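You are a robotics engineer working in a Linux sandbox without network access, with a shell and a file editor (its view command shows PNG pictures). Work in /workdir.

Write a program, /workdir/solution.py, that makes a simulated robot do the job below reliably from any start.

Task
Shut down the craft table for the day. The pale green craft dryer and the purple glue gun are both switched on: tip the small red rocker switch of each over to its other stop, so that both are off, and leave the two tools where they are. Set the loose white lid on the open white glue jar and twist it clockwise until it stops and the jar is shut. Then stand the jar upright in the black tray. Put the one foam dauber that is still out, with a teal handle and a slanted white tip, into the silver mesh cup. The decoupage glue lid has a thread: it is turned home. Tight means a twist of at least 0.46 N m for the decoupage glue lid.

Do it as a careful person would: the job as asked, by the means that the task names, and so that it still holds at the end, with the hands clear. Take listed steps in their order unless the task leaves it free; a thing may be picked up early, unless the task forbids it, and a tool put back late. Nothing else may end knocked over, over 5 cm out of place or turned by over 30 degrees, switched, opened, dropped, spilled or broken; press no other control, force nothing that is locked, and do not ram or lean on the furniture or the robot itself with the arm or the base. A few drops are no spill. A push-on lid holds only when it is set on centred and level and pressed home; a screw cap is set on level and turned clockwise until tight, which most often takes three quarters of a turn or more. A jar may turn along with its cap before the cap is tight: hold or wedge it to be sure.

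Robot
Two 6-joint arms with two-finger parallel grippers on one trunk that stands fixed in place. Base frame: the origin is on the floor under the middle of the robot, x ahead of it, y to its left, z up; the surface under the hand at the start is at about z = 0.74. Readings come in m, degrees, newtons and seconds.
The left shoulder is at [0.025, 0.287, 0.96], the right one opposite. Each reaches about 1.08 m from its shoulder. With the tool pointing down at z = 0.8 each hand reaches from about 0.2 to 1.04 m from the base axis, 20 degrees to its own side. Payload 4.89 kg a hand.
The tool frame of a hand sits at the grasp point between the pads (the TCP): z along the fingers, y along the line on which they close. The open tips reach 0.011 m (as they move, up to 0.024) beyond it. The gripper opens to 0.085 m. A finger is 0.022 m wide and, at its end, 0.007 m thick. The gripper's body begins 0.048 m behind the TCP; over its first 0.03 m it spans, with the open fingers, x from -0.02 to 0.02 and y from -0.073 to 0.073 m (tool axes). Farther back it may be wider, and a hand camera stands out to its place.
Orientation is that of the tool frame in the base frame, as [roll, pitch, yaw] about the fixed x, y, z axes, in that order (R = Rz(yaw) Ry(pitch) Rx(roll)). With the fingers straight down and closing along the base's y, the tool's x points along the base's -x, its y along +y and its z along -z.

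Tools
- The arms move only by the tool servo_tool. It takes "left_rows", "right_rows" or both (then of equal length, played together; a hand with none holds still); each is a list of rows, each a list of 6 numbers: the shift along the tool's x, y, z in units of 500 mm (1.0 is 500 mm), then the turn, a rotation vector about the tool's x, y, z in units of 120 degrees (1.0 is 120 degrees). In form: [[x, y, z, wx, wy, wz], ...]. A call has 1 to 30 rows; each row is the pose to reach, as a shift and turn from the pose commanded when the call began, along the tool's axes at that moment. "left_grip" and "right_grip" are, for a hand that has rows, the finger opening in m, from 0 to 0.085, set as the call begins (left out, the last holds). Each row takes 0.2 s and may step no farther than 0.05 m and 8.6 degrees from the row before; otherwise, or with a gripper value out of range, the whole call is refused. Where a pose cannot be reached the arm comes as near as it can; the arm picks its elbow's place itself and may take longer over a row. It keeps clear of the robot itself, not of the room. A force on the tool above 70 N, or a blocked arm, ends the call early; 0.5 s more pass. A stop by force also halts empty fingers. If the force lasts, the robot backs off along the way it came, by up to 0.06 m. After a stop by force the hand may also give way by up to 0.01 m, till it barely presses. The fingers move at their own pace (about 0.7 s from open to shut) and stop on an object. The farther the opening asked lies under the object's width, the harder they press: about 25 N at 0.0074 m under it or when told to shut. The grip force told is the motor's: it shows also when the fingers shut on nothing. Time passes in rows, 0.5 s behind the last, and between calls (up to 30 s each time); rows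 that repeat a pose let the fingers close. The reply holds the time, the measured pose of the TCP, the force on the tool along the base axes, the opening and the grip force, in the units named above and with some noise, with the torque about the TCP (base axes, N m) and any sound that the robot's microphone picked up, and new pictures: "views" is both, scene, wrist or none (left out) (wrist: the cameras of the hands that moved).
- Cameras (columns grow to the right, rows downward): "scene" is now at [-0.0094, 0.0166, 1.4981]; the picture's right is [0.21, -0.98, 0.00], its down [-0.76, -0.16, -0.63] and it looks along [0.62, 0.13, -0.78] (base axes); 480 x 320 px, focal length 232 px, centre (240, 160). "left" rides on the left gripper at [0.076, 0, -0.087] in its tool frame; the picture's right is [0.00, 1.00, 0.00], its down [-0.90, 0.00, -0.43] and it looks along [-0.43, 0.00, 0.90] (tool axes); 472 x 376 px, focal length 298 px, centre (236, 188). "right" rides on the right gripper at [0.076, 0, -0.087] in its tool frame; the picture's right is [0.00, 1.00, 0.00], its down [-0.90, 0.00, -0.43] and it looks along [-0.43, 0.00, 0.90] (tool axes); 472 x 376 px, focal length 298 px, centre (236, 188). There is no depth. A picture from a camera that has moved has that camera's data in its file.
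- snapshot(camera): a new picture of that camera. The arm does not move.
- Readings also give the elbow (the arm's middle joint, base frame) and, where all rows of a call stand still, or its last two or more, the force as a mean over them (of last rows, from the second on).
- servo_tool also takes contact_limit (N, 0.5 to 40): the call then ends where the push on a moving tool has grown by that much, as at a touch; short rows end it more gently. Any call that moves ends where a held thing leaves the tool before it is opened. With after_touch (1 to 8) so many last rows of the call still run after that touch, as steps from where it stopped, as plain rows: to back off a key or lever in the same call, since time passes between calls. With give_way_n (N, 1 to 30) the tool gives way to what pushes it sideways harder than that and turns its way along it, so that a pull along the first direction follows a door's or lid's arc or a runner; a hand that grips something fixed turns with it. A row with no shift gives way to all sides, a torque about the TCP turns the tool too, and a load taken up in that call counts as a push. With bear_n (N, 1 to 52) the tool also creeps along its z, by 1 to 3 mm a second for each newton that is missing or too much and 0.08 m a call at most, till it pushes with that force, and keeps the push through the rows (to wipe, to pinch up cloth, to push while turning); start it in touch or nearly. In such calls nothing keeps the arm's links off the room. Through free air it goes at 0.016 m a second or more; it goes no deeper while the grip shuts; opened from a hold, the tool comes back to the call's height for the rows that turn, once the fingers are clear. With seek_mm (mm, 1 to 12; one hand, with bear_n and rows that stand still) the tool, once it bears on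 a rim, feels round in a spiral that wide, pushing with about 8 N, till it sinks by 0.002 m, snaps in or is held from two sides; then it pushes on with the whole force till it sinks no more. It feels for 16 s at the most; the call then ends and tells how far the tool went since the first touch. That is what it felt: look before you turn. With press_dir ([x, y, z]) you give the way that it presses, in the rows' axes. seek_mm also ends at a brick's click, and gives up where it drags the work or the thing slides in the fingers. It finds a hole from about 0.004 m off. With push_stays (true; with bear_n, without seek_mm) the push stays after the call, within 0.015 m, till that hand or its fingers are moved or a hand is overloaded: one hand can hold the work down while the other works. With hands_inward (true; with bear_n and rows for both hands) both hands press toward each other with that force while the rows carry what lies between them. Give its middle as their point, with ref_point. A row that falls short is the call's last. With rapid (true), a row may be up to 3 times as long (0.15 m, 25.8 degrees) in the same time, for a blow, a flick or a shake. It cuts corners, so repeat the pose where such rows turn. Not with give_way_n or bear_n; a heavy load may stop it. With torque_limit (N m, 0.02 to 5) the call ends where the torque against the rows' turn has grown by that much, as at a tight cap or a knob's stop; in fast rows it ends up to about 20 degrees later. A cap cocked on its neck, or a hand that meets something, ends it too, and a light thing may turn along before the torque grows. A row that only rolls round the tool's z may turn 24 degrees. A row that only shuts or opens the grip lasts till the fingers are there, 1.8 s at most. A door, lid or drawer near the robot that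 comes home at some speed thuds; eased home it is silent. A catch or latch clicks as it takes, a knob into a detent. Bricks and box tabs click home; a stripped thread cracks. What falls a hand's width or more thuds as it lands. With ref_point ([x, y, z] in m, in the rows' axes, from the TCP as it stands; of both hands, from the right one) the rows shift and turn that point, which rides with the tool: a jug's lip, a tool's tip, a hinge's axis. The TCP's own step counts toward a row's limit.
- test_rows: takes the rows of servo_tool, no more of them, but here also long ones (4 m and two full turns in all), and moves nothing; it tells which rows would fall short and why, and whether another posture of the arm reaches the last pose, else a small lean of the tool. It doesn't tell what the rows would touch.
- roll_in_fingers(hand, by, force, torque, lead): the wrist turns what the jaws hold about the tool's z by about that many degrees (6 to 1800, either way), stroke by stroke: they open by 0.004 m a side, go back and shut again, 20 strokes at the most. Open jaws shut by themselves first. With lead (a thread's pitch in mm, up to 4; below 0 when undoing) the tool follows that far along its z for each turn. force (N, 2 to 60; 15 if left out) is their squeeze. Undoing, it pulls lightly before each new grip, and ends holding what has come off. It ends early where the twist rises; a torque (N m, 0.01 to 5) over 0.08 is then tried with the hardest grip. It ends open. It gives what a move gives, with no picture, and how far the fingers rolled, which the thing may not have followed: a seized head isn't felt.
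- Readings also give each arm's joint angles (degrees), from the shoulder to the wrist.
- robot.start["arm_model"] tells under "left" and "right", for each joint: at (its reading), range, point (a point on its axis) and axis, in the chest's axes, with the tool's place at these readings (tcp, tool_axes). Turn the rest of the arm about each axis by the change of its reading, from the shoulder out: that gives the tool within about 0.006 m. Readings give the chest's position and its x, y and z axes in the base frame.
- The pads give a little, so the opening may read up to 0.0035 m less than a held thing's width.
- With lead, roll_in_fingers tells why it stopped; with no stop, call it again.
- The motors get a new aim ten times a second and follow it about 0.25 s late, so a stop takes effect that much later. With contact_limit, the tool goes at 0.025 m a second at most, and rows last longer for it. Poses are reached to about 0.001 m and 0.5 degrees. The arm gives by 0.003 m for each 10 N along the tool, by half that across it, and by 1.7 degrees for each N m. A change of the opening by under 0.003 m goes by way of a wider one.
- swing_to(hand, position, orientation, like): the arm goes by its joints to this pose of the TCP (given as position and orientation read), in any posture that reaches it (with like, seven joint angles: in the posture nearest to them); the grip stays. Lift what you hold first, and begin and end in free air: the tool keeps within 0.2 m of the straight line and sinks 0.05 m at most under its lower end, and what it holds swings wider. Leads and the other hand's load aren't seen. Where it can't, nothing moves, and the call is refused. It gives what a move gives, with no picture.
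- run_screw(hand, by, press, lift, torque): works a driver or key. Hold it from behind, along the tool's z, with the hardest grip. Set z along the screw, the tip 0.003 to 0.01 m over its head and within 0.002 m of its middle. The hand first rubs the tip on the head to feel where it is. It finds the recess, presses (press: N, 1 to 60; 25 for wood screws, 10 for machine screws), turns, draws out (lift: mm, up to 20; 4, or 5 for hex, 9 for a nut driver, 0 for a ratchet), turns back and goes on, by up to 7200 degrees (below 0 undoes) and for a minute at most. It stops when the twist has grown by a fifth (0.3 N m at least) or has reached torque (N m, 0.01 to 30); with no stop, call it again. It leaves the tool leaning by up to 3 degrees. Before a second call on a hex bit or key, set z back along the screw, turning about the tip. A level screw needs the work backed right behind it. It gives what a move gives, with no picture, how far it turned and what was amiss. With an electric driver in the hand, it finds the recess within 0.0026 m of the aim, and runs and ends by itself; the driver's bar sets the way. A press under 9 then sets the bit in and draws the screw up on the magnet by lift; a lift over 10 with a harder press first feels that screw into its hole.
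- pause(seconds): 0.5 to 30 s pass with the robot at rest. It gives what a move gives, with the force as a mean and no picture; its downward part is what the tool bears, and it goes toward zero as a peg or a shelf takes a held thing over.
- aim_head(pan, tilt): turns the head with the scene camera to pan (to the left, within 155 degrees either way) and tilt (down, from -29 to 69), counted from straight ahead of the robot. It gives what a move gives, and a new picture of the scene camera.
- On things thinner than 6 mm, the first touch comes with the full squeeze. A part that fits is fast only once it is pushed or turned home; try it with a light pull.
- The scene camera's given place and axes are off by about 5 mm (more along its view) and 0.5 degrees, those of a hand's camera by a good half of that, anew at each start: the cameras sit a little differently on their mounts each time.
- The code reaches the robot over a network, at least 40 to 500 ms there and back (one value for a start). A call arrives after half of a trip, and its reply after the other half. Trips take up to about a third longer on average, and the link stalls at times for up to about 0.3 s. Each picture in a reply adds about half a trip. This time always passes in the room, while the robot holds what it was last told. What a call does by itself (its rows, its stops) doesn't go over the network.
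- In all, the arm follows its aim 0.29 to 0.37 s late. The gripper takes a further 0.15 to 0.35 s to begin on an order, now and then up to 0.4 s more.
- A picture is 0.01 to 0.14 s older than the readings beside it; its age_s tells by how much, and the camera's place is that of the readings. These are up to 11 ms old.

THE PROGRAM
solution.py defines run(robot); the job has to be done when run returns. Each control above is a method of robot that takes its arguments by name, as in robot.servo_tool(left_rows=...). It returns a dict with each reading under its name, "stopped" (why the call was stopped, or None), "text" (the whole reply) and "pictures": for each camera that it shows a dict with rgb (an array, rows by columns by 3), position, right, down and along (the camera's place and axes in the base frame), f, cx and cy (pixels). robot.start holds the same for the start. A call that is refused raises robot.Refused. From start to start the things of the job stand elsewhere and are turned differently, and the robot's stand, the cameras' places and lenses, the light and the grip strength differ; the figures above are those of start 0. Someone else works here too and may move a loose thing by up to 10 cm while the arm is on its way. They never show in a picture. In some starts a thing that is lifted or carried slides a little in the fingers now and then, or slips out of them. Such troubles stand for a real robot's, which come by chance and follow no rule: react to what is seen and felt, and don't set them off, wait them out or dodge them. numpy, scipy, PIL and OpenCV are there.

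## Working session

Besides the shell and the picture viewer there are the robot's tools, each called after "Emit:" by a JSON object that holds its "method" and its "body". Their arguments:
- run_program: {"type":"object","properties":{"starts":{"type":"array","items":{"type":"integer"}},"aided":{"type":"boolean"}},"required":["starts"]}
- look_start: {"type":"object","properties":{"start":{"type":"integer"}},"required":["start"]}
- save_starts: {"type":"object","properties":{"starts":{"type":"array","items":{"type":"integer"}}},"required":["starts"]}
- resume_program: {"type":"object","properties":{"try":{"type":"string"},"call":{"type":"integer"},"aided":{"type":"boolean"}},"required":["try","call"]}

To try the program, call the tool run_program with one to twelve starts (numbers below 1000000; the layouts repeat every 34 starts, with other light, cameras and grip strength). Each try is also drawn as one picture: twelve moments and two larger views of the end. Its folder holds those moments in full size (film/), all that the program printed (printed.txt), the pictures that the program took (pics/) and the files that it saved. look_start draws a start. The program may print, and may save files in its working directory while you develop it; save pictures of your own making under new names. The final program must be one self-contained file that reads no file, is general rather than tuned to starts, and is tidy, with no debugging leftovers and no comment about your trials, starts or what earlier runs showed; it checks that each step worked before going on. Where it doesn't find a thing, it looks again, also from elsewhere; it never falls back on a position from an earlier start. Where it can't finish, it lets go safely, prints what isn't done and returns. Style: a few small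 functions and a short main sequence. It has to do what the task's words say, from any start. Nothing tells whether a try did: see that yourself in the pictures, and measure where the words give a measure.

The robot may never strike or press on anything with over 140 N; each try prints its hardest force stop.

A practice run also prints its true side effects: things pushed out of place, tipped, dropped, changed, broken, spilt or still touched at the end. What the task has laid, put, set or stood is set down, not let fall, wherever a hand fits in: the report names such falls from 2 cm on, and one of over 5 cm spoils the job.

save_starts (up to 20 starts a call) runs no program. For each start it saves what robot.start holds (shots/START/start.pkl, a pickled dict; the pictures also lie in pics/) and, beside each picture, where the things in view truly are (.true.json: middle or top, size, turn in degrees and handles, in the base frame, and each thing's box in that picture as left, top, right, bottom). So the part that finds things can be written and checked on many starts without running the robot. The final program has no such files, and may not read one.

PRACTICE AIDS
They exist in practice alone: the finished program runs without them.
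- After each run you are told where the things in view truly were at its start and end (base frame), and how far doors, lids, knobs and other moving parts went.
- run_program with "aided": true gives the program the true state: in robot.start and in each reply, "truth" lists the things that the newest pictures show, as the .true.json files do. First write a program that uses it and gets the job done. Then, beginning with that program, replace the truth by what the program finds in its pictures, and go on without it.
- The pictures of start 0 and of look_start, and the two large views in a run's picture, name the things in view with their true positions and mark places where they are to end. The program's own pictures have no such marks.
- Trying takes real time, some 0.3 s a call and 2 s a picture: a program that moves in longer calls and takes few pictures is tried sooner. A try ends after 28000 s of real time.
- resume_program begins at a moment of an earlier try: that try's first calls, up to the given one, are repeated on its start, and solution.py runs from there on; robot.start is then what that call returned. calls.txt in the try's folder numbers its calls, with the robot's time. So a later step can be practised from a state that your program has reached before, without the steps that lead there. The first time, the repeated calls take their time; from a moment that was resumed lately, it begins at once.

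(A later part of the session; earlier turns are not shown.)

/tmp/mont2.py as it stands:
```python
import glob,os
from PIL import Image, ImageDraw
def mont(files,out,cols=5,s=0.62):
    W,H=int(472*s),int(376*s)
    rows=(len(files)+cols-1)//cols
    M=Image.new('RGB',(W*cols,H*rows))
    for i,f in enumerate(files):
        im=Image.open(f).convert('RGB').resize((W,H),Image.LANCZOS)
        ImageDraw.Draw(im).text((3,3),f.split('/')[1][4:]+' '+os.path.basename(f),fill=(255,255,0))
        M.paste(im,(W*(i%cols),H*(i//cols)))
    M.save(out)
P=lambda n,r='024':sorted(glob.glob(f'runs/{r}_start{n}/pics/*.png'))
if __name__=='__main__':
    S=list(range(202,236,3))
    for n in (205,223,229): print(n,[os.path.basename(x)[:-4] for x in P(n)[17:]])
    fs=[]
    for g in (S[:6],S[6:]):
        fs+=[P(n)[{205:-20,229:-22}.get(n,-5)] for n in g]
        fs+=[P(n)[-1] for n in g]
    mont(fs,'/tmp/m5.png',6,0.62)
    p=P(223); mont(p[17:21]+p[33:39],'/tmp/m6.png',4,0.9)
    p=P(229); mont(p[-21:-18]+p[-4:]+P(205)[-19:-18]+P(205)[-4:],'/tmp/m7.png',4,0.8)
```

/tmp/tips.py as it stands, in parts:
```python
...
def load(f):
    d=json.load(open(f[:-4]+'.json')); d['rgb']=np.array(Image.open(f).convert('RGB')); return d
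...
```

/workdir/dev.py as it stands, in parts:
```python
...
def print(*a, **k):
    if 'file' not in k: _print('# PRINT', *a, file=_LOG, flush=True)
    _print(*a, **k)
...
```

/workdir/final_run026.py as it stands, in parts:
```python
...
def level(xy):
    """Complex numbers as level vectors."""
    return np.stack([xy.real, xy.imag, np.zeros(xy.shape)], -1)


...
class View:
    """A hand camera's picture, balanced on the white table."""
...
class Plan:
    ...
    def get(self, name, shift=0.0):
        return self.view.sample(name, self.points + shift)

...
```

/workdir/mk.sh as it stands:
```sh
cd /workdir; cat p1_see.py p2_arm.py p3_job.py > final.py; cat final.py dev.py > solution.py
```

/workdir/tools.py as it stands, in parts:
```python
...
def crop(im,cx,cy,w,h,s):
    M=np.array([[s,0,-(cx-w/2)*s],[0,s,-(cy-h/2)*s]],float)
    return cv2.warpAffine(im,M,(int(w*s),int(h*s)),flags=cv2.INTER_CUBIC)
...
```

View /tmp/m10.png

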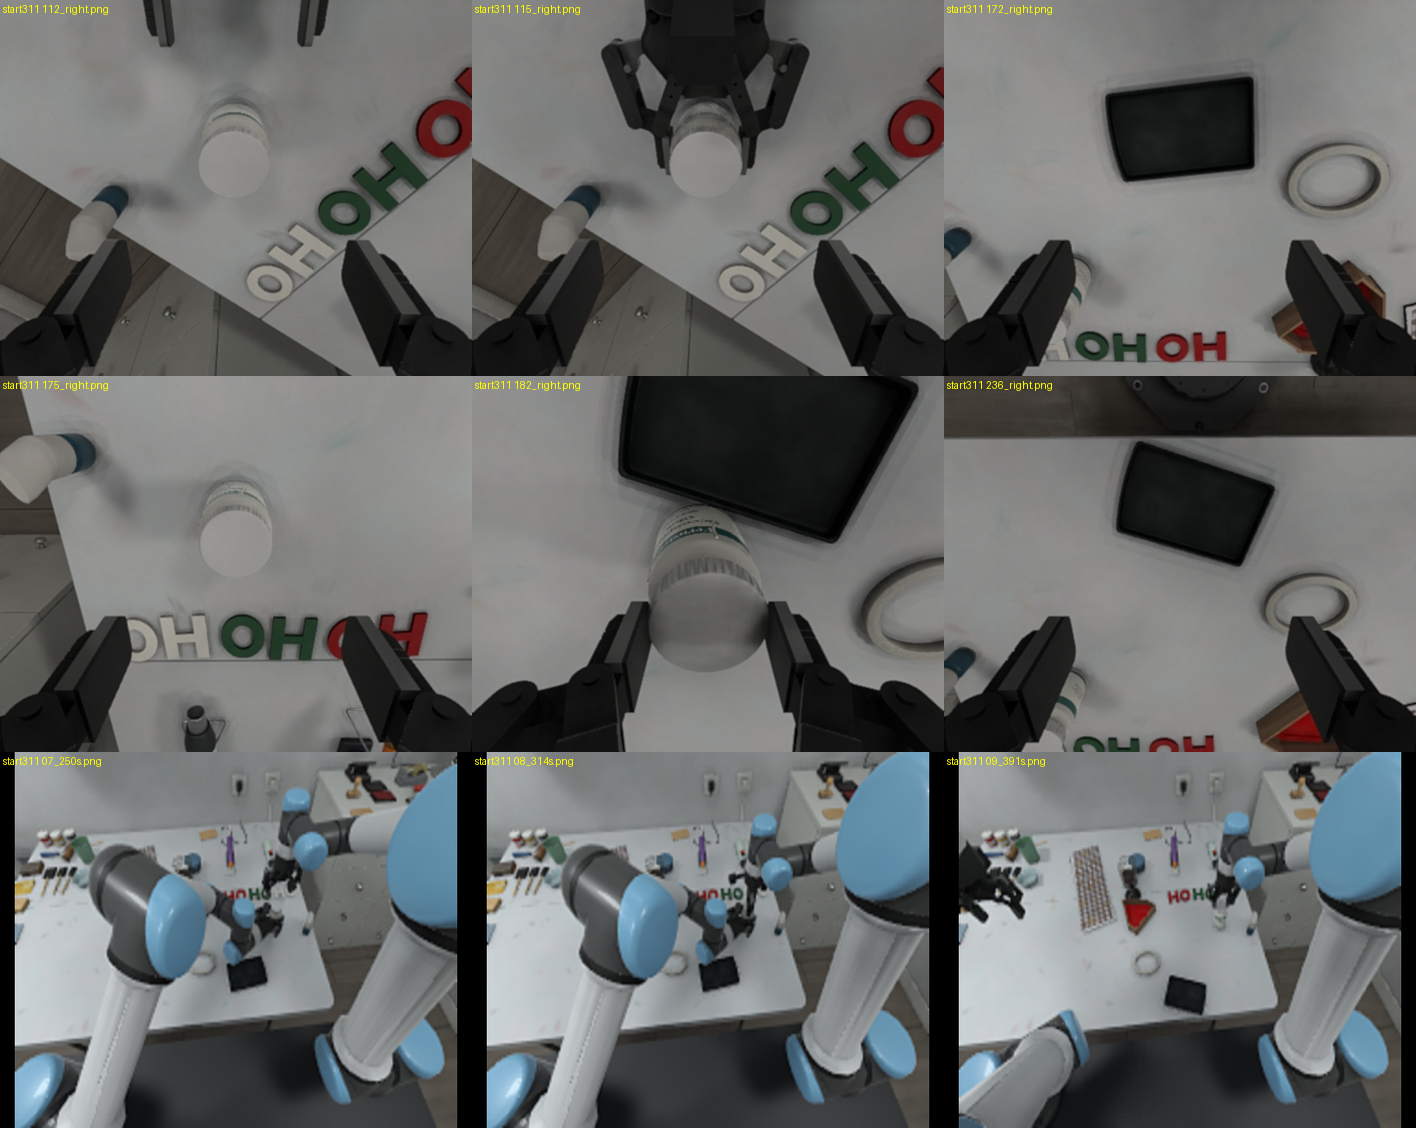

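```bash
cd /workdir; sh mk.sh; python3 - <<'E'
import sys,os; sys.path.insert(0,'/tmp')
from mont2 import *
d='runs/026_start323/'
fs=[d+f'pics/{x}.png' for x in '084_left 092_left 194_left 199_left 208_left'.split()]+['runs/026_start311/pics/095_right.png']
mont(fs,'/tmp/m11.png',3,0.9)
E
cat lg.sh; cat d2.py d3.py d4.py d5.py | head -70
```

```text
# usage: lg.sh run_dir [from] [to]
grep -v "survey" /workdir/runs/$1/log.txt | awk -v a=${2:-0} -v b=${3:-9999} '$1!="#"{n=$1} n>=a&&n<=b' | sed 's/  */ /g; s/stopped in row//; s/the force on the tool changed.*/TOUCH/; s/\b0\././g; s/<switch_off//; s/<tighten_lid//; s/<stow_[a-z]*//; s/<set_lid//' | cut -c1-${4:-170}


# ---- practice only: lets each carried thing fall once
_move = Arm.move; _done = set(); _rng = []
def _move2(self, position, axes=None, touch=None, **o):
    import sys
    r = _move(self, position, axes, touch, **o)
    f = sys._getframe(1); names = []
    while f: names.append(f.f_code.co_name); f = f.f_back
    step = next((n for n in names if n in ('stand_up', 'park', 'set_lid', 'stow_jar', 'stow_dauber')), None)
    if self.load and step in ('set_lid', 'stow_jar', 'stow_dauber') and step not in _done:
        _done.add(step)
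        if not _rng: _rng.append(np.random.default_rng(int(self.robot.start['left_position'][0] * 1e4)))
        g = _rng[0]; a = self.axes; w = self.width
        tilt = {'set_lid': g.uniform(25, 50), 'stow_jar': 35, 'stow_dauber': g.uniform(0, 15)}[step] * g.choice([-1, 1])
        _move(self, self.position, Rotation.from_rotvec(np.radians(tilt) * a[:, 1]).as_matrix() @ a)
        _log('# SABOTAGE', step, tilt)
        self.servo(np.zeros((4, 6)), grip=OPEN); self.servo(np.array([[0, 0, -.04 * k, 0, 0, 0] for k in (1, 2, 3)])); self.servo(np.zeros((4, 6)), grip=0.0)
        return _move(self, self.position, a)
    return r
Arm.move = _move2


# ---- practice only: lets the jar fall once, on the table or into the tray
_move = Arm.move; _cnt = [0]
def _move2(self, position, axes=None, touch=None, **o):
    import sys
    r = _move(self, position, axes, touch, **o)
    f = sys._getframe(1)
    if self.load and f.f_code.co_name == 'stow_jar':
        _cnt[0] += 1
        g = np.random.default_rng(int(self.robot.start['left_position'][0] * 1e4)); a = self.axes
        mode = 2 if self.load[1][1] < -0.2 and self.load[1][0] < 0.6 else 1
        if _cnt[0] == mode:
            if mode == 1: _move(self, self.position, Rotation.from_rotvec(np.radians(-65) * a[:, 1]).as_matrix() @ a)
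            _log('# SABOTAGE', mode)
            self.servo(np.zeros((4, 6)), grip=OPEN); self.servo(np.array([[0, 0, -.04 * k, 0, 0, 0] for k in (1, 2, 3, 4)])); self.servo(np.zeros((4, 6)), grip=0.0)
            return _move(self, self.position, a)
    return r
Arm.move = _move2

# ---- practice only: falsify remembered places
_rng = [None]; _done = set()
def _shift(table, name, key):
    if key in _done or name not in table.places: return
    _done.add(key)
    if _rng[0] is None: _rng[0] = np.random.default_rng(int(table.places['dauber'][0] * 1e6))
    d = _rng[0].uniform(.03, .1) * heading(_rng[0].uniform(0, 360))
    table.places[name] = table.places[name] + d; _log('# SHIFT', name, d)
_approach = Table.approach
def _approach2(self, name, *a, **k):
    if name not in TOOLS: _shift(self, name, name)
    return _approach(self, name, *a, **k)
Table.approach = _approach2
_ct = check_tray
def check_tray(view, earlier, tray, yaw):
    if 'ct' not in _done and _rng[0].random() < .5:
        _done.add('ct'); _log('# SHIFT tray check'); raise Setback('forced tray')
    _done.add('ct'); return _ct(view, earlier, tray, yaw)
_recheck = Table.recheck
def _recheck2(self, name, view):
    if name == 'cup' and any(a.load for a in self.arms) and _rng[0].random() < .6: _shift(self, 'cup', 'cup2')
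    elif name == 'cup' and any(a.load for a in self.arms): _done.add('cup2')
    return _recheck(self, name, view)
Table.recheck = _recheck2

# ---- practice only: things sit askew and low in the fingers
_take = Arm.take; _done = set(); _rng = [None]
def _take2(self, position, axes, hold):
    if hold in _done: return _take(self, position, axes, hold)
```

Emit:
{"method": "run_program", "body": {"starts": [311,323]}}

```text
start 311: the program ran to its end; ended at 467 s after 180 calls; force stops 0; side effects: none; picture: runs/027_start311/film.png
truly, at the start (base frame, m): craft dryer switch middle [0.896, -0.276, 0.801], turned to 10.0 degrees (shut -10.0, open 10.0); glue gun switch middle [0.969, -0.055, 0.753], turned to 10.0 degrees (shut -10.0, open 10.0); decoupage glue jar middle [0.554, -0.231, 0.788], turned -63.0 degrees; black drip tray top [0.361, -0.079, 0.743], turned 7.0 degrees; chisel foam dauber middle [0.502, -0.37, 0.76], turned 168.0 degrees; mesh pen cup middle [0.818, 0.189, 0.792], turned -90.0 degrees; chisel foam dauber head middle [0.505, -0.371, 0.803]; white o letter middle [0.714, -0.351, 0.743], turned -94.0 degrees; house-shaped wooden box middle [0.643, 0.161, 0.758], turned -130.0 degrees; red house plaque middle [0.639, 0.157, 0.749], turned -130.0 degrees; black candle holder middle [0.737, 0.17, 0.799], turned -90.0 degrees; white h letter middle [0.71, -0.291, 0.743], turned -87.0 degrees; masking tape roll middle [0.42, 0.1, 0.746], turned -90.0 degrees; decoupage glue lid middle [0.61, -0.07, 0.747], turned -90.0 degrees; round foam dauber head middle [0.802, 0.178, 0.804]; green o letter middle [0.71, -0.223, 0.743], turned -84.0 degrees
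truly, at the end (base frame, m): glue gun switch middle [0.969, -0.055, 0.753], turned to -10.0 degrees (shut -10.0, open 10.0); decoupage glue jar middle [0.361, -0.08, 0.792], turned -63.0 degrees; black drip tray top [0.361, -0.079, 0.743], turned 7.0 degrees; chisel foam dauber middle [0.841, 0.181, 0.766], turned -139.0 degrees; mesh pen cup middle [0.822, 0.185, 0.792], turned -91.0 degrees; decoupage glue lid middle [0.361, -0.08, 0.836], turned -82.0 degrees
truly, parts that move: craft dryer switch turns from -10 (shut) to 10 (open) degrees: 10 at the start, -10 to 10 on the way, -10 at the end; glue gun switch turns from -10 (shut) to 10 (open) degrees: 10 at the start, -10 to 10 on the way, -10 at the end; glue gun trigger turns from 0 (shut) to 16 (open) degrees: -0 at the start, -0 to -0 on the way, -0 at the end; glue stick in the gun slides from 0 (shut) to 48 (open) mm: 0 at the start, 0 to 0 on the way, 0 at the end
All done.

start 323: the program ran to its end; ended at 666 s after 284 calls; force stops 0; side effects: none; picture: runs/027_start323/film.png
truly, at the start (base frame, m): craft dryer switch middle [0.896, -0.176, 0.801], turned to 10.0 degrees (shut -10.0, open 10.0); decoupage glue jar middle [0.505, -0.019, 0.788], turned -98.0 degrees; black drip tray top [0.332, -0.009, 0.743], turned -69.0 degrees; chisel foam dauber middle [0.514, -0.22, 0.76], turned -26.0 degrees; mesh pen cup middle [0.818, 0.289, 0.792], turned -90.0 degrees; chisel foam dauber head middle [0.511, -0.218, 0.803]; black candle holder middle [0.738, 0.27, 0.799], turned -90.0 degrees; round foam dauber head middle [0.802, 0.278, 0.804]; house-shaped wooden box middle [0.643, 0.261, 0.758], turned -130.0 degrees; red house plaque middle [0.639, 0.257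, 0.749], turned -130.0 degrees; short foam dauber head middle [0.817, 0.308, 0.793]; white h letter middle [0.71, -0.191, 0.743], turned -87.0 degrees; white o letter middle [0.714, -0.251, 0.743], turned -94.0 degrees; green o letter middle [0.71, -0.123, 0.743], turned -84.0 degrees; masking tape roll middle [0.42, 0.2, 0.746], turned -90.0 degrees; decoupage glue lid middle [0.61, 0.03, 0.747], turned -90.0 degrees
truly, at the end (base frame, m): craft dryer switch middle [0.896, -0.176, 0.801], turned to -10.0 degrees (shut -10.0, open 10.0); glue gun switch middle [0.969, 0.045, 0.753], turned to -10.0 degrees (shut -10.0, open 10.0); decoupage glue jar middle [0.331, -0.008, 0.792], turned -78.0 degrees; chisel foam dauber middle [0.837, 0.273, 0.764], turned -60.0 degrees; mesh pen cup middle [0.822, 0.285, 0.792], turned -92.0 degrees; masking tape roll middle [0.42, 0.2, 0.746], turned -90.0 degrees
truly, parts that move: craft dryer switch turns from -10 (shut) to 10 (open) degrees: 10 at the start, -10 to 10 on the way, -10 at the end; glue gun switch turns from -10 (shut) to 10 (open) degrees: 10 at the start, -10 to 10 on the way, -10 at the end; glue stick in the gun slides from 0 (shut) to 48 (open) mm: 0 at the start, 0 to 0 on the way, 0 at the end; glue gun trigger turns from 0 (shut) to 16 (open) degrees: -0 at the start, -0 to -0 on the way, -0 at the end
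Setback: it slipped out of the fingers
All done.
```

View /tmp/m11.png

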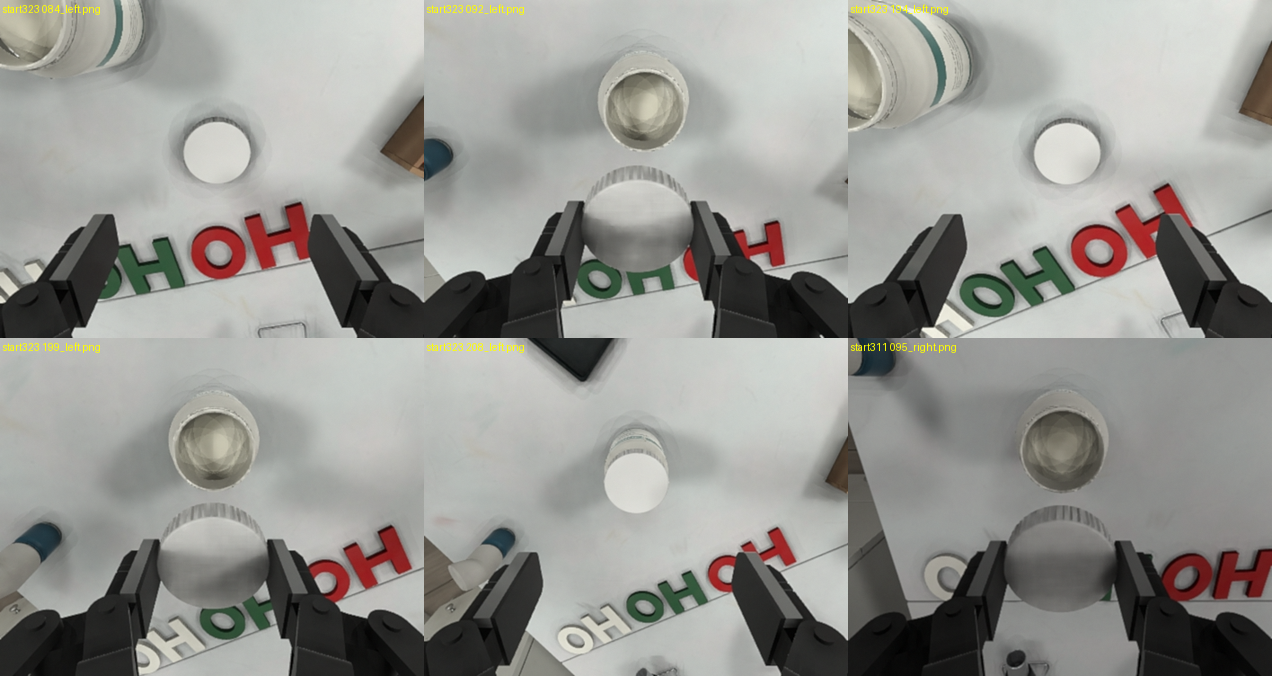

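```bash
cd /workdir; tail -3 solution.py; cp final.py solution.py; cmp final.py final_run026.py && echo "clean = run026 version"
cat > /tmp/slide.py <<'E'
import sys; sys.path.insert(0,'/tmp')
from tips import *
from PIL import ImageDraw
# lid top circle drawn for several slides
fs=['runs/026_start311/pics/182_right.png', sorted(glob.glob('runs/027_start311/pics/*.png'))[-6]]
M=Image.new('RGB',(944*2,752))
for i,f in enumerate(fs):
    d=load(f); v=S.View(d); im=Image.fromarray(d['rgb']).resize((944,752),Image.LANCZOS); D=ImageDraw.Draw(im)
    cam=np.array([[0,1,0],[-0.9,0,-0.43],[-0.43,0,0.9]]); cam=cam/np.linalg.norm(cam,axis=1,keepdims=True)
    axes=v.axes.T@cam; pos=v.eye-axes@np.array([0.076,0,-0.087]); print(f,pos.round(3))
    for s,c in ((0,'yellow'),(0.015,'lime'),(0.03,'cyan'),(0.045,'red')):
        p=pos+(0.101+0.002-S.ON_JAR-s)*S.UP+S.LID_TOP_RADIUS*S.level(S.TURNS)
        l=(p-v.eye)@v.axes.T; px=2*(v.centre+0.5+v.focal*l[:,:2]/l[:,2:])
        D.line([tuple(x) for x in px]+[tuple(px[0])],fill=c)
    M.paste(im,(944*i,0))
M.crop((200,150,1700,752)).save('/tmp/m12.png')
E
python3 /tmp/slide.py; sh lg.sh 027_start323 70 135 150 | grep -v "^# spot" | head -50
```

```text
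_fr = fit_rocker
def fit_rocker(*a):
    r = _fr(*a); _log('# fit rocker', r); return r
clean = run026 version
runs/026_start311/pics/182_right.png [ 0.361 -0.081  0.86 ]
runs/027_start311/pics/181_right.png [ 0.358 -0.081  0.86 ]
70 l move<settle<take [.6107 .0314 .7619] F [ .8 -.5 . ] Tz .0 w .0704 .1 
71 l move<settle<take [.6103 .0303 .7642] F [-.3 -.2 -.3] Tz .01 w .0704 .0 
72 l grip<take [.6103 .0303 .7643] F [ .2 -.2 .4] Tz -.02 w .0497 41.1 
73 l move<travel<approach [.6102 .031 .8934] F [-.4 -.3 -1.2] Tz .0 w .0497 41.4 
74 l move<travel<approach [ .5439 -.0295 .8915] F [-.1 -.3 -1. ] Tz -.02 w .0497 41.2 
75 l look<approach [ .5439 -.0296 .8916] F [ . . -.1] Tz .02 w .0497 41.1 
# fit grey [ .5056 -.019 .836 ] .0 moved [.4792 .6445]
76 l move [ .5043 -.017 .8814] F [ .8 .2 -.3] Tz -.02 w .0497 41.3 
77 l move<settle<seat_lid [ .5058 -.0209 .8647] F [-.7 .7 -.2] Tz -.02 w .0497 41.7 
78 l move<settle<seat_lid [ .5058 -.0198 .8648] F [-.1 -.2 .3] Tz .03 w .0497 41.0 
79 l move<settle<seat_lid [ .5056 -.0199 .8647] F [-.7 -.8 -.1] Tz -.03 w .0497 41.8 
80 l move<seat_lid [ .5051 -.0184 .8513] F [ .3 -1.3 -.4] Tz -.02 w .0497 41.2  6 (left hand): TOUCH
81 l grip [ .5051 -.0184 .8514] F [.6 .6 .1] Tz .01 w .0709 .0 
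82 l move [ .5065 -.0186 .9504] F [ .3 -.6 -.5] Tz -.02 w .0853 .1 
83 l look [ .5063 -.0189 .9502] F [ .6 -.5 .2] Tz .01 w .0853 .0 
# choose left [ .5061 -.0192 .794 ] yaw/lean/roll -50 78 180 cpu .0
84 l move<travel<park<clear_hands [ .5064 -.0198 .9702] F [-.6 . . ] Tz .03 w .0853 .0 
85 l move<travel<park<clear_hands [.3578 .42 1.1037] F [. .1 .1] Tz .06 w .0853 .1 
86 l swing [.449 .0482 1.0427] F [-.6 -.1 .1] Tz -.04 w .0853 .1 
87 l move [.4474 .0511 .8932] F [ .6 .8 -.3] Tz -.01 w .0853 .1 
88 l move<settle [.4528 .0466 .8125] F [ . .4 -.4] Tz .05 w .0853 .0 
89 l move<settle [.4497 .0483 .8129] F [.1 .4 .2] Tz .0 w .0853 .1 
90 r move<travel [ .5074 -.0181 1.0411] F [-.2 . 1.1] Tz .02 w .0853 .2 
91 r move<travel [ .5055 -.0171 .9482] F [.3 .2 .3] Tz -.02 w .0853 .1 
92 r look<look_at_lid [ .5055 -.0171 .9483] F [1.2 . 1. ] Tz -.01 w .0853 .1 
# fit grey [ .5052 -.0184 .841 ] .0 moved [.2487 .4049]
93 l move<settle [ .5059 -.0199 .7934] F [-.1 .6 .5] Tz -.01 w .0853 .0 
94 l move<settle [ .5068 -.0209 .7935] F [.1 . .2] Tz -.01 w .0853 .1 
95 l grip [ .5069 -.0209 .7938] F [-.5 .6 -.2] Tz .0 w .0549 41.8 
96 r look<look_at_lid [ .5055 -.017 .9483] F [-.2 -.4 .5] Tz .01 w .0853 .0 
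# fit grey [ .505 -.0186 .841 ] .0 moved [-.6732 .9284]
97 r move [ .5049 -.0213 .9106] F [-.7 -.3 . ] Tz -.02 w .0853 .1 
98 r move<settle<twist_home [ .506 -.0187 .8526] F [ .3 .1 -.1] Tz -.03 w .0644 .1 
99 r move<settle<twist_home [ .5051 -.0189 .8527] F [-.3 -.4 . ] Tz .04 w .0644 .1 
100 r grip<twist_home [ .5051 -.0187 .8529] F [ .4 -.1 -.1] Tz -.01 w .0505 41.1 
101 r twist_home [ .5051 -.0186 .8527] F [-2.9 -.9 6.5] Tz .04 w .0505 41.2 
102 r twist_home [ .5052 -.0186 .8525] F [-.6 .3 4.9] Tz .07 w .0505 41.6 
103 r twist_home [ .5049 -.0186 .8524] F [.5 .1 2.6] Tz .03 w .0505 41.5 
104 r twist_home [ .5049 -.0187 .8523] F [-.3 -.2 3.4] Tz .07 w .0505 41.2 
105 r twist_home [ .5048 -.0186 .8522] F [ .4 -.6 2.9] Tz .02 w .0505 41.9 
106 r twist_home [ .5047 -.0185 .8522] F [ .8 -.4 2.9] Tz .07 w .0505 41.0 
107 r grip<twist_home [ .5048 -.0186 .8508] F [ .4 -.3 -.3] Tz -.02 w .0645 .0 
108 r move<twist_home [ .5053 -.019 .8505] F [.6 .1 . ] Tz .02 w .0645 .0 
109 r move<settle<twist_home [ .5053 -.0191 .8504] F [ . -.3 .5] Tz -.02 w .0645 .0 
110 r grip<twist_home [ .5053 -.0187 .8507] F [-.7 1.2 .6] Tz .0 w .0495 40.8 
111 r twist_home [ .5053 -.0188 .8506] F [-.6 .3 5.4] Tz .06 w .0495 41.4 
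112 r twist_home [ .5053 -.0188 .8504] F [-1.1 -1.5 5.3] Tz .06 w .0495 41.2 
113 r twist_home [ .5053 -.0189 .8503] F [.1 .1 2.1] Tz .05 w .0495 41.5 
114 r twist_home [ .5052 -.0189 .8503] F [-.1 -.2 3.7] Tz .05 w .0495 40.9 
115 r twist_home [ .5051 -.0189 .8502] F [.2 .1 2.5] Tz .08 w .0495 41.5 
```

View /tmp/m12.png

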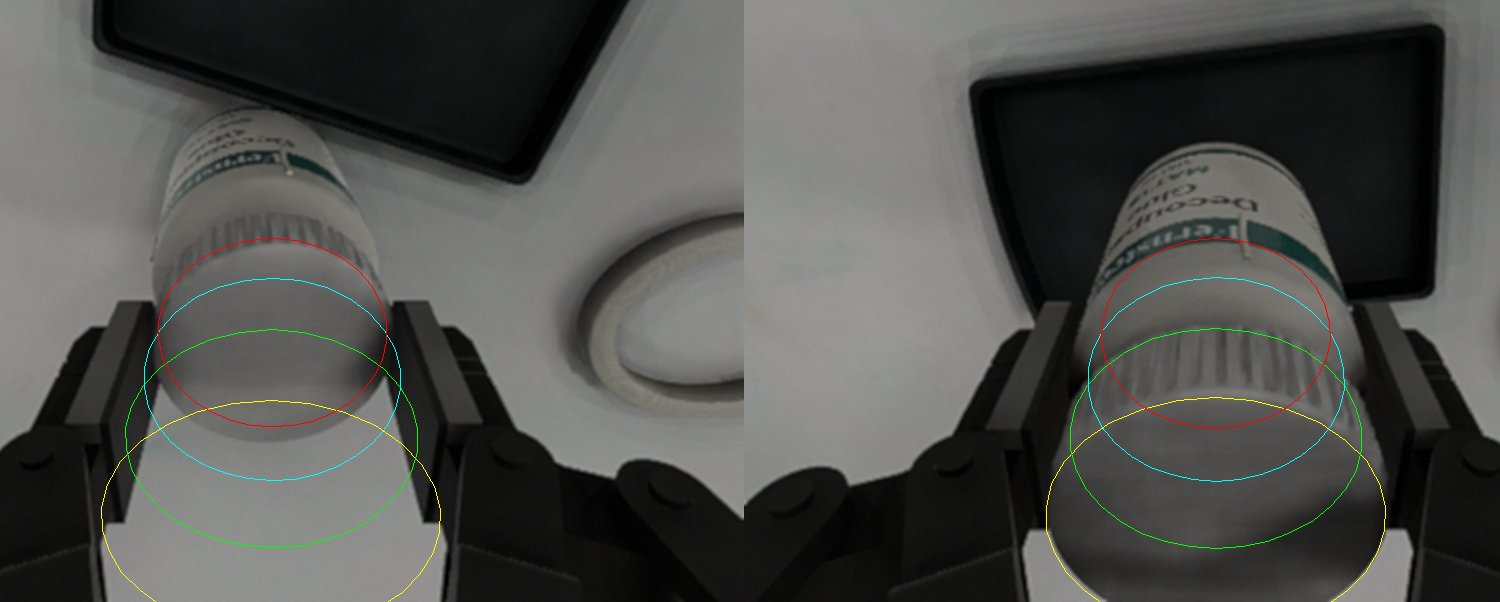

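```bash
cd /workdir; awk 'NR>=68 && NR<=92' runs/026_start323/calls.txt | awk '{printf "%s:%s ",$1,$2}'; echo; grep -h -B1 "left the tool" runs/*/log.txt | sed 's/  */ /g' | cut -c1-150 | tail -32
cat > solution.py <<'E'
def run(robot):
    s = robot.start
    for side in ("left", "right"):
        print(side, s[side + "_position"], s[side + "_force"], s[side + "_gripper_width"], s[side + "_finger_force"])
        robot.snapshot(camera=side)
    print(s.get("stopped"))
E
```

```text
68:173.1 69:174.9 70:176.5 71:177.5 72:179.1 73:181.1 74:182.3 75:183.5 76:184.8 77:186.0 78:187.4 79:188.7 80:189.9 81:191.3 82:192.7 83:193.8 84:195.3 85:196.6 86:197.8 87:199.2 88:200.6 89:201.8 90:203.2 91:204.4 92:205.7 
61 l grip<take<set_lid [0.6103 0.0306 0.7638] F [0. 0. 0.2] Tz -0.03 w 0.0503 23.2 
62 l move<travel<approach<set_lid [0.6104 0.0309 0.9689] F [ 0.2 -0.4 -0.4] Tz 0.03 w 0.0 19.5 stopped in row 7 (left hand): the held thing left the t
--
153 l move<stow_jar [ 0.5195 -0.1992 0.8583] F [ 0. 0. -1.6] Tz 0.03 w 0.0551 23.8 
154 l move<stow_jar [ 0.5195 -0.1993 0.8578] F [0.1 0.2 0.5] Tz -0.02 w 0.0001 19.6 stopped in row 10 (left hand): the held thing left the tool; the c
--
# PRINT Setback: it slipped out of the fingers
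147 r move<travel<park<clear_hands<survey [ 0.4904 -0.0542 0.8815] F [ 0.2 -0.6 -0.1] Tz -0.04 w 0.0 33.4 stopped in row 3 (right hand): the held thin
# PRINT Setback: stopped in row 3 (right hand): the held thing left the tool; the commanded pose is now the measured one
--
69 r grip<take<set_lid [ 0.6599 -0.02 0.7654] F [ 0.2 -0.1 -0.1] Tz 0.01 w 0.0508 23.9 
70 r move<travel<approach<set_lid [ 0.6574 -0.0194 0.8931] F [ 0.3 0.5 -0.5] Tz -0.02 w 0.0 19.1 stopped in row 5 (right hand): the held thing left th
--
195 r grip<take<stow_jar [ 0.6757 -0.1879 0.8142] F [-0.1 -0.3 0.9] Tz 0.01 w 0.0552 26.5 
196 r move<stow_jar [ 0.6751 -0.1879 0.939 ] F [-0.2 -0.2 0.4] Tz -0.02 w 0.0 19.7 stopped in row 5 (right hand): the held thing left the tool; the co
--
# SHIFT open jar [ 0.0178 -0.0398 0. ]
74 r move<travel<approach<_approach2<set_lid [ 0.6611 -0.0185 0.8926] F [ 1. 0.2 -0.3] Tz 0.01 w 0.0 19.1 stopped in row 5 (right hand): the held thin
--
# PRINT Setback: it slipped out of the fingers
148 r move<travel<park<clear_hands<survey [0.5359 0.0046 0.8812] F [ 1.1 0.5 -0.4] Tz -0.01 w 0.0003 32.6 stopped in row 3 (right hand): the held thin
--
154 r move<stow_jar [ 0.3242 -0.0069 0.859 ] F [-8.9 -4.5 37.2] Tz -0.02 w 0.0475 38.9 
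155 r move<stow_jar [ 0.3259 -0.0106 0.829 ] F [-0.4 0.3 -0.2] Tz -0.02 w 0.0147 2.0 stopped in row 2 (right hand): the held thing left the tool; the 
```

Emit:
{"method": "resume_program", "body": {"try": "026_start311", "call": 155}}

```text
start 311: the program ran to its end; ended at 393 s after 2 calls; force stops 1, the hardest at 86 N; side effects: black tray was pushed out of place; glue jar/cap is still touched; picture: runs/028_start311/film.png
truly, at the start (base frame, m): craft dryer switch middle [0.896, -0.276, 0.801], turned to 10.0 degrees (shut -10.0, open 10.0); glue gun switch middle [0.969, -0.055, 0.753], turned to 10.0 degrees (shut -10.0, open 10.0); decoupage glue jar middle [0.554, -0.231, 0.788], turned -63.0 degrees; black drip tray top [0.361, -0.079, 0.743], turned 7.0 degrees; chisel foam dauber middle [0.502, -0.37, 0.76], turned 168.0 degrees; mesh pen cup middle [0.818, 0.189, 0.792], turned -90.0 degrees; chisel foam dauber head middle [0.505, -0.371, 0.803]; white o letter middle [0.714, -0.351, 0.743], turned -94.0 degrees; house-shaped wooden box middle [0.643, 0.161, 0.758], turned -130.0 degrees; red house plaque middle [0.639, 0.157, 0.749], turned -130.0 degrees; black candle holder middle [0.737, 0.17, 0.799], turned -90.0 degrees; white h letter middle [0.71, -0.291, 0.743], turned -87.0 degrees; masking tape roll middle [0.42, 0.1, 0.746], turned -90.0 degrees; decoupage glue lid middle [0.61, -0.07, 0.747], turned -90.0 degrees; round foam dauber head middle [0.802, 0.178, 0.804]; green o letter middle [0.71, -0.223, 0.743], turned -84.0 degrees
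truly, at the end (base frame, m): decoupage glue jar middle [0.554, -0.238, 0.791], turned -63.0 degrees; black drip tray top [0.291, -0.051, 0.743], turned -18.0 degrees; chisel foam dauber middle [0.502, -0.37, 0.76], turned 168.0 degrees; mesh pen cup middle [0.818, 0.189, 0.792], turned -90.0 degrees; decoupage glue lid middle [0.557, -0.232, 0.834], turned -92.0 degrees; chisel foam dauber head middle [0.505, -0.371, 0.803]; green o letter middle [0.71, -0.223, 0.743], turned -84.0 degrees; white h letter middle [0.71, -0.291, 0.743], turned -87.0 degrees; green h letter middle [0.714, -0.163, 0.743], turned -92.0 degrees; white o letter middle [0.714, -0.351, 0.743], turned -94.0 degrees; red o letter middle [0.714, -0.095, 0.743], turned -95.0 degrees; red h letter middle [0.71, -0.035, 0.743], turned -86.0 degrees; black drip tray middle [0.291, -0.052, 0.748], turned -18.0 degrees; craft dryer middle [0.899, -0.275, 0.77], turned -177.0 degrees; masking tape roll middle [0.42, 0.1, 0.746], turned -90.0 degrees; red house plaque middle [0.639, 0.157, 0.749], turned -130.0 degrees
truly, parts that move: craft dryer switch turns from -10 (shut) to 10 (open) degrees: 10 at the start, -10 to 10 on the way, -10 at the end; glue gun switch turns from -10 (shut) to 10 (open) degrees: 10 at the start, -10 to 10 on the way, -10 at the end; glue stick in the gun slides from 0 (shut) to 48 (open) mm: 0 at the start, 0 to 0 on the way, 0 at the end; glue gun trigger turns from 0 (shut) to 16 (open) degrees: -0 at the start, -0 to -0 on the way, -0 at the end
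left [0.3592, 0.4206, 1.1] [-0.2, -0.3, -0.5] 0.0849 0.1
right [0.5575, -0.2317, 0.8543] [-2.8, -1.1, 49.8] 0.0512 42.3
None
```

Emit:
{"method": "resume_program", "body": {"try": "026_start311", "call": 150}}

```text
start 311: the program ran to its end; ended at 384 s after 2 calls; force stops 0; side effects: black tray was pushed out of place; glue jar/cap is still touched; picture: runs/029_start311/film.png
truly, at the start (base frame, m): craft dryer switch middle [0.896, -0.276, 0.801], turned to 10.0 degrees (shut -10.0, open 10.0); glue gun switch middle [0.969, -0.055, 0.753], turned to 10.0 degrees (shut -10.0, open 10.0); decoupage glue jar middle [0.554, -0.231, 0.788], turned -63.0 degrees; black drip tray top [0.361, -0.079, 0.743], turned 7.0 degrees; chisel foam dauber middle [0.502, -0.37, 0.76], turned 168.0 degrees; mesh pen cup middle [0.818, 0.189, 0.792], turned -90.0 degrees; chisel foam dauber head middle [0.505, -0.371, 0.803]; white o letter middle [0.714, -0.351, 0.743], turned -94.0 degrees; house-shaped wooden box middle [0.643, 0.161, 0.758], turned -130.0 degrees; red house plaque middle [0.639, 0.157, 0.749], turned -130.0 degrees; black candle holder middle [0.737, 0.17, 0.799], turned -90.0 degrees; white h letter middle [0.71, -0.291, 0.743], turned -87.0 degrees; masking tape roll middle [0.42, 0.1, 0.746], turned -90.0 degrees; decoupage glue lid middle [0.61, -0.07, 0.747], turned -90.0 degrees; round foam dauber head middle [0.802, 0.178, 0.804]; green o letter middle [0.71, -0.223, 0.743], turned -84.0 degrees
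truly, at the end (base frame, m): decoupage glue jar middle [0.553, -0.236, 0.904], turned -63.0 degrees; black drip tray top [0.291, -0.051, 0.743], turned -18.0 degrees; chisel foam dauber middle [0.502, -0.37, 0.76], turned 168.0 degrees; mesh pen cup middle [0.818, 0.189, 0.792], turned -90.0 degrees; decoupage glue lid middle [0.553, -0.232, 0.947], turned -93.0 degrees; chisel foam dauber head middle [0.505, -0.371, 0.803]; green o letter middle [0.71, -0.223, 0.743], turned -84.0 degrees; green h letter middle [0.714, -0.163, 0.743], turned -92.0 degrees; white o letter middle [0.714, -0.351, 0.743], turned -94.0 degrees; red o letter middle [0.714, -0.095, 0.743], turned -95.0 degrees; red h letter middle [0.71, -0.035, 0.743], turned -86.0 degrees; black drip tray middle [0.291, -0.052, 0.748], turned -18.0 degrees; craft dryer middle [0.899, -0.275, 0.77], turned -177.0 degrees; masking tape roll middle [0.42, 0.1, 0.746], turned -90.0 degrees; hot glue gun middle [0.894, -0.055, 0.803], turned 178.0 degrees; house-shaped wooden box middle [0.643, 0.161, 0.758], turned -130.0 degrees
truly, parts that move: craft dryer switch turns from -10 (shut) to 10 (open) degrees: 10 at the start, -10 to 10 on the way, -10 at the end; glue gun switch turns from -10 (shut) to 10 (open) degrees: 10 at the start, -10 to 10 on the way, -10 at the end; glue stick in the gun slides from 0 (shut) to 48 (open) mm: 0 at the start, 0 to 0 on the way, 0 at the end; glue gun trigger turns from 0 (shut) to 16 (open) degrees: -0 at the start, -0 to -0 on the way, -0 at the end
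left [0.3602, 0.4202, 1.0998] [-0.3, -0.3, -0.5] 0.0849 0.1
right [0.5532, -0.2321, 0.9697] [0.6, 0.7, -2.0] 0.0504 40.4
None
```

Emit:
{"method": "resume_program", "body": {"try": "026_start323", "call": 75}}

```text
start 323: the program ran to its end; ended at 184 s after 2 calls; force stops 0; side effects: glue jar/cap is still touched; picture: runs/030_start323/film.png
truly, at the start (base frame, m): craft dryer switch middle [0.896, -0.176, 0.801], turned to 10.0 degrees (shut -10.0, open 10.0); decoupage glue jar middle [0.505, -0.019, 0.788], turned -98.0 degrees; black drip tray top [0.332, -0.009, 0.743], turned -69.0 degrees; chisel foam dauber middle [0.514, -0.22, 0.76], turned -26.0 degrees; mesh pen cup middle [0.818, 0.289, 0.792], turned -90.0 degrees; chisel foam dauber head middle [0.511, -0.218, 0.803]; black candle holder middle [0.738, 0.27, 0.799], turned -90.0 degrees; round foam dauber head middle [0.802, 0.278, 0.804]; house-shaped wooden box middle [0.643, 0.261, 0.758], turned -130.0 degrees; red house plaque middle [0.639, 0.257, 0.749], turned -130.0 degrees; short foam dauber head middle [0.817, 0.308, 0.793]; white h letter middle [0.71, -0.191, 0.743], turned -87.0 degrees; white o letter middle [0.714, -0.251, 0.743], turned -94.0 degrees; green o letter middle [0.71, -0.123, 0.743], turned -84.0 degrees; masking tape roll middle [0.42, 0.2, 0.746], turned -90.0 degrees; decoupage glue lid middle [0.61, 0.03, 0.747], turned -90.0 degrees
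truly, at the end (base frame, m): craft dryer switch middle [0.896, -0.176, 0.801], turned to -10.0 degrees (shut -10.0, open 10.0); decoupage glue jar middle [0.505, -0.019, 0.788], turned -98.0 degrees; black drip tray top [0.332, -0.009, 0.743], turned -69.0 degrees; chisel foam dauber middle [0.514, -0.22, 0.76], turned -26.0 degrees; mesh pen cup middle [0.818, 0.289, 0.792], turned -90.0 degrees; decoupage glue lid middle [0.505, -0.018, 0.847], turned -90.0 degrees; chisel foam dauber head middle [0.511, -0.218, 0.803]; black drip tray middle [0.331, -0.01, 0.748], turned -69.0 degrees; red o letter middle [0.714, 0.005, 0.743], turned -95.0 degrees; green h letter middle [0.714, -0.063, 0.743], turned -92.0 degrees; red h letter middle [0.71, 0.065, 0.743], turned -86.0 degrees; green o letter middle [0.71, -0.123, 0.743], turned -84.0 degrees; masking tape roll middle [0.42, 0.2, 0.746], turned -90.0 degrees; white h letter middle [0.71, -0.191, 0.743], turned -87.0 degrees; red house plaque middle [0.639, 0.257, 0.749], turned -130.0 degrees; house-shaped wooden box middle [0.643, 0.261, 0.758], turned -130.0 degrees
truly, parts that move: craft dryer switch turns from -10 (shut) to 10 (open) degrees: 10 at the start, -10 to 10 on the way, -10 at the end; glue stick in the gun slides from 0 (shut) to 48 (open) mm: 0 at the start, 0 to 0 on the way, 0 at the end
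left [0.5055, -0.0178, 0.8642] [-0.1, -0.2, -0.5] 0.0501 41.2
right [0.3604, -0.4211, 1.0993] [-0.5, 0.4, -0.6] 0.0849 0.1
None
```

```bash
cd /workdir; cat > solution.py <<'E'
import numpy as np
def run(robot):
    s = robot.start
    print(s["left_position"], s["left_orientation"], s["left_force"], s["left_gripper_width"], s.get("stopped"))
    r = robot.servo_tool(left_rows=[[0,0,0,0,0,0]]*3, views="wrist")
    print(r["left_position"], r["left_force"], r["left_ft_torque"])
E
grep -h "move<seat_lid" runs/02[0127]*/log.txt runs/01[6-9]*/log.txt | sed 's/  */ /g' | cut -c1-120 | awk '{print $7, $9,$10,$11,$12}' | tr -d '[]' | sort | awk '{printf "%s ",$1}' ; grep -h -c "move<seat_lid" runs/*/log.txt | sort -n | uniq -c
```

```text
0.8498 0.8507 0.8508 0.8508 0.851 0.851 0.8511 0.8511 0.8512 0.8513 0.8514 0.8515 0.8516 0.8517 0.8517 0.8517 0.8517 0.8518 0.8518 0.8519 0.8519 0.8519 0.852 0.852 0.852 0.8521 0.8521 0.8521 0.8523 0.8523 0.8525 0.8526 0.8526 0.8526 0.8536 0.8537 0.8552 0.8558 0.8558 0.8567 0.857 0.8591 0.8596 0.8596 0.8598 0.8599 0.8602 0.8603 0.8606 0.8606 0.8606 0.8607 0.8608 0.8611 0.8613 0.8618 0.8625 0.8626 0.8627 0.8647 0.865 0.8688 0.8691 0.8691 0.8694 0.8694 0.8696 0.8699 0.8702 0.8702 0.8702 0.8702 0.8702 0.8703 0.8703 0.8704 0.8704 0.8705 0.8705 0.8706 0.871 0.8714 F F F F F F F F       4 0
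     50 1
      7 3
      3 7
      2 9
      2 15
```

Emit:
{"method": "resume_program", "body": {"try": "026_start323", "call": 76}}

```text
start 323: the program ran to its end; ended at 186 s after 1 calls; force stops 0; side effects: glue jar/cap is still touched; picture: runs/031_start323/film.png
truly, at the start (base frame, m): craft dryer switch middle [0.896, -0.176, 0.801], turned to 10.0 degrees (shut -10.0, open 10.0); decoupage glue jar middle [0.505, -0.019, 0.788], turned -98.0 degrees; black drip tray top [0.332, -0.009, 0.743], turned -69.0 degrees; chisel foam dauber middle [0.514, -0.22, 0.76], turned -26.0 degrees; mesh pen cup middle [0.818, 0.289, 0.792], turned -90.0 degrees; chisel foam dauber head middle [0.511, -0.218, 0.803]; black candle holder middle [0.738, 0.27, 0.799], turned -90.0 degrees; round foam dauber head middle [0.802, 0.278, 0.804]; house-shaped wooden box middle [0.643, 0.261, 0.758], turned -130.0 degrees; red house plaque middle [0.639, 0.257, 0.749], turned -130.0 degrees; short foam dauber head middle [0.817, 0.308, 0.793]; white h letter middle [0.71, -0.191, 0.743], turned -87.0 degrees; white o letter middle [0.714, -0.251, 0.743], turned -94.0 degrees; green o letter middle [0.71, -0.123, 0.743], turned -84.0 degrees; masking tape roll middle [0.42, 0.2, 0.746], turned -90.0 degrees; decoupage glue lid middle [0.61, 0.03, 0.747], turned -90.0 degrees
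truly, at the end (base frame, m): craft dryer switch middle [0.896, -0.176, 0.801], turned to -10.0 degrees (shut -10.0, open 10.0); decoupage glue jar middle [0.505, -0.019, 0.788], turned -98.0 degrees; black drip tray top [0.332, -0.009, 0.743], turned -69.0 degrees; chisel foam dauber middle [0.514, -0.22, 0.76], turned -26.0 degrees; mesh pen cup middle [0.818, 0.289, 0.792], turned -90.0 degrees; decoupage glue lid middle [0.505, -0.017, 0.844], turned -90.0 degrees; chisel foam dauber head middle [0.511, -0.218, 0.803]; black drip tray middle [0.331, -0.01, 0.748], turned -69.0 degrees; red o letter middle [0.714, 0.005, 0.743], turned -95.0 degrees; green h letter middle [0.714, -0.063, 0.743], turned -92.0 degrees; red h letter middle [0.71, 0.065, 0.743], turned -86.0 degrees; green o letter middle [0.71, -0.123, 0.743], turned -84.0 degrees; masking tape roll middle [0.42, 0.2, 0.746], turned -90.0 degrees; white h letter middle [0.71, -0.191, 0.743], turned -87.0 degrees; red house plaque middle [0.639, 0.257, 0.749], turned -130.0 degrees; house-shaped wooden box middle [0.643, 0.261, 0.758], turned -130.0 degrees
truly, parts that move: craft dryer switch turns from -10 (shut) to 10 (open) degrees: 10 at the start, -10 to 10 on the way, -10 at the end
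[0.5055, -0.017, 0.8609] [-179.9, 0.1, 165.1] [-0.5, -0.9, 0.7] 0.0501 stopped in row 3 (left hand): the force on the tool changed by as much as was asked; the commanded pose now lies on the row's line, as far along as the tool got
[0.5054, -0.017, 0.8609] [0.5, 0.0, -0.2] [-0.01, -0.01, 0.01]
```

Emit:
{"method": "resume_program", "body": {"try": "026_start323", "call": 96}}

```text
start 323: the program ran to its end; ended at 212 s after 1 calls; force stops 0; side effects: glue jar/cap is still touched; picture: runs/032_start323/film.png
truly, at the start (base frame, m): craft dryer switch middle [0.896, -0.176, 0.801], turned to 10.0 degrees (shut -10.0, open 10.0); decoupage glue jar middle [0.505, -0.019, 0.788], turned -98.0 degrees; black drip tray top [0.332, -0.009, 0.743], turned -69.0 degrees; chisel foam dauber middle [0.514, -0.22, 0.76], turned -26.0 degrees; mesh pen cup middle [0.818, 0.289, 0.792], turned -90.0 degrees; chisel foam dauber head middle [0.511, -0.218, 0.803]; black candle holder middle [0.738, 0.27, 0.799], turned -90.0 degrees; round foam dauber head middle [0.802, 0.278, 0.804]; house-shaped wooden box middle [0.643, 0.261, 0.758], turned -130.0 degrees; red house plaque middle [0.639, 0.257, 0.749], turned -130.0 degrees; short foam dauber head middle [0.817, 0.308, 0.793]; white h letter middle [0.71, -0.191, 0.743], turned -87.0 degrees; white o letter middle [0.714, -0.251, 0.743], turned -94.0 degrees; green o letter middle [0.71, -0.123, 0.743], turned -84.0 degrees; masking tape roll middle [0.42, 0.2, 0.746], turned -90.0 degrees; decoupage glue lid middle [0.61, 0.03, 0.747], turned -90.0 degrees
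truly, at the end (base frame, m): craft dryer switch middle [0.896, -0.176, 0.801], turned to -10.0 degrees (shut -10.0, open 10.0); decoupage glue jar middle [0.505, -0.019, 0.788], turned -98.0 degrees; black drip tray top [0.332, -0.009, 0.743], turned -69.0 degrees; chisel foam dauber middle [0.514, -0.22, 0.76], turned -26.0 degrees; mesh pen cup middle [0.818, 0.289, 0.792], turned -90.0 degrees; decoupage glue lid middle [0.505, -0.021, 0.852], turned -90.0 degrees; chisel foam dauber head middle [0.511, -0.218, 0.803]; black drip tray middle [0.331, -0.01, 0.748], turned -69.0 degrees; red o letter middle [0.714, 0.005, 0.743], turned -95.0 degrees; green h letter middle [0.714, -0.063, 0.743], turned -92.0 degrees; red h letter middle [0.71, 0.065, 0.743], turned -86.0 degrees; green o letter middle [0.71, -0.123, 0.743], turned -84.0 degrees; masking tape roll middle [0.42, 0.2, 0.746], turned -90.0 degrees; white h letter middle [0.71, -0.191, 0.743], turned -87.0 degrees; red house plaque middle [0.639, 0.257, 0.749], turned -130.0 degrees; house-shaped wooden box middle [0.643, 0.261, 0.758], turned -130.0 degrees
truly, parts that move: craft dryer switch turns from -10 (shut) to 10 (open) degrees: 10 at the start, -10 to 10 on the way, -10 at the end
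[0.5052, -0.021, 0.8699] [-180.0, 0.0, 164.6] [-0.1, -0.2, -0.5] 0.0501 None
[0.5052, -0.0209, 0.8698] [0.6, 0.0, -0.5] [-0.01, -0.02, 0.01]
```

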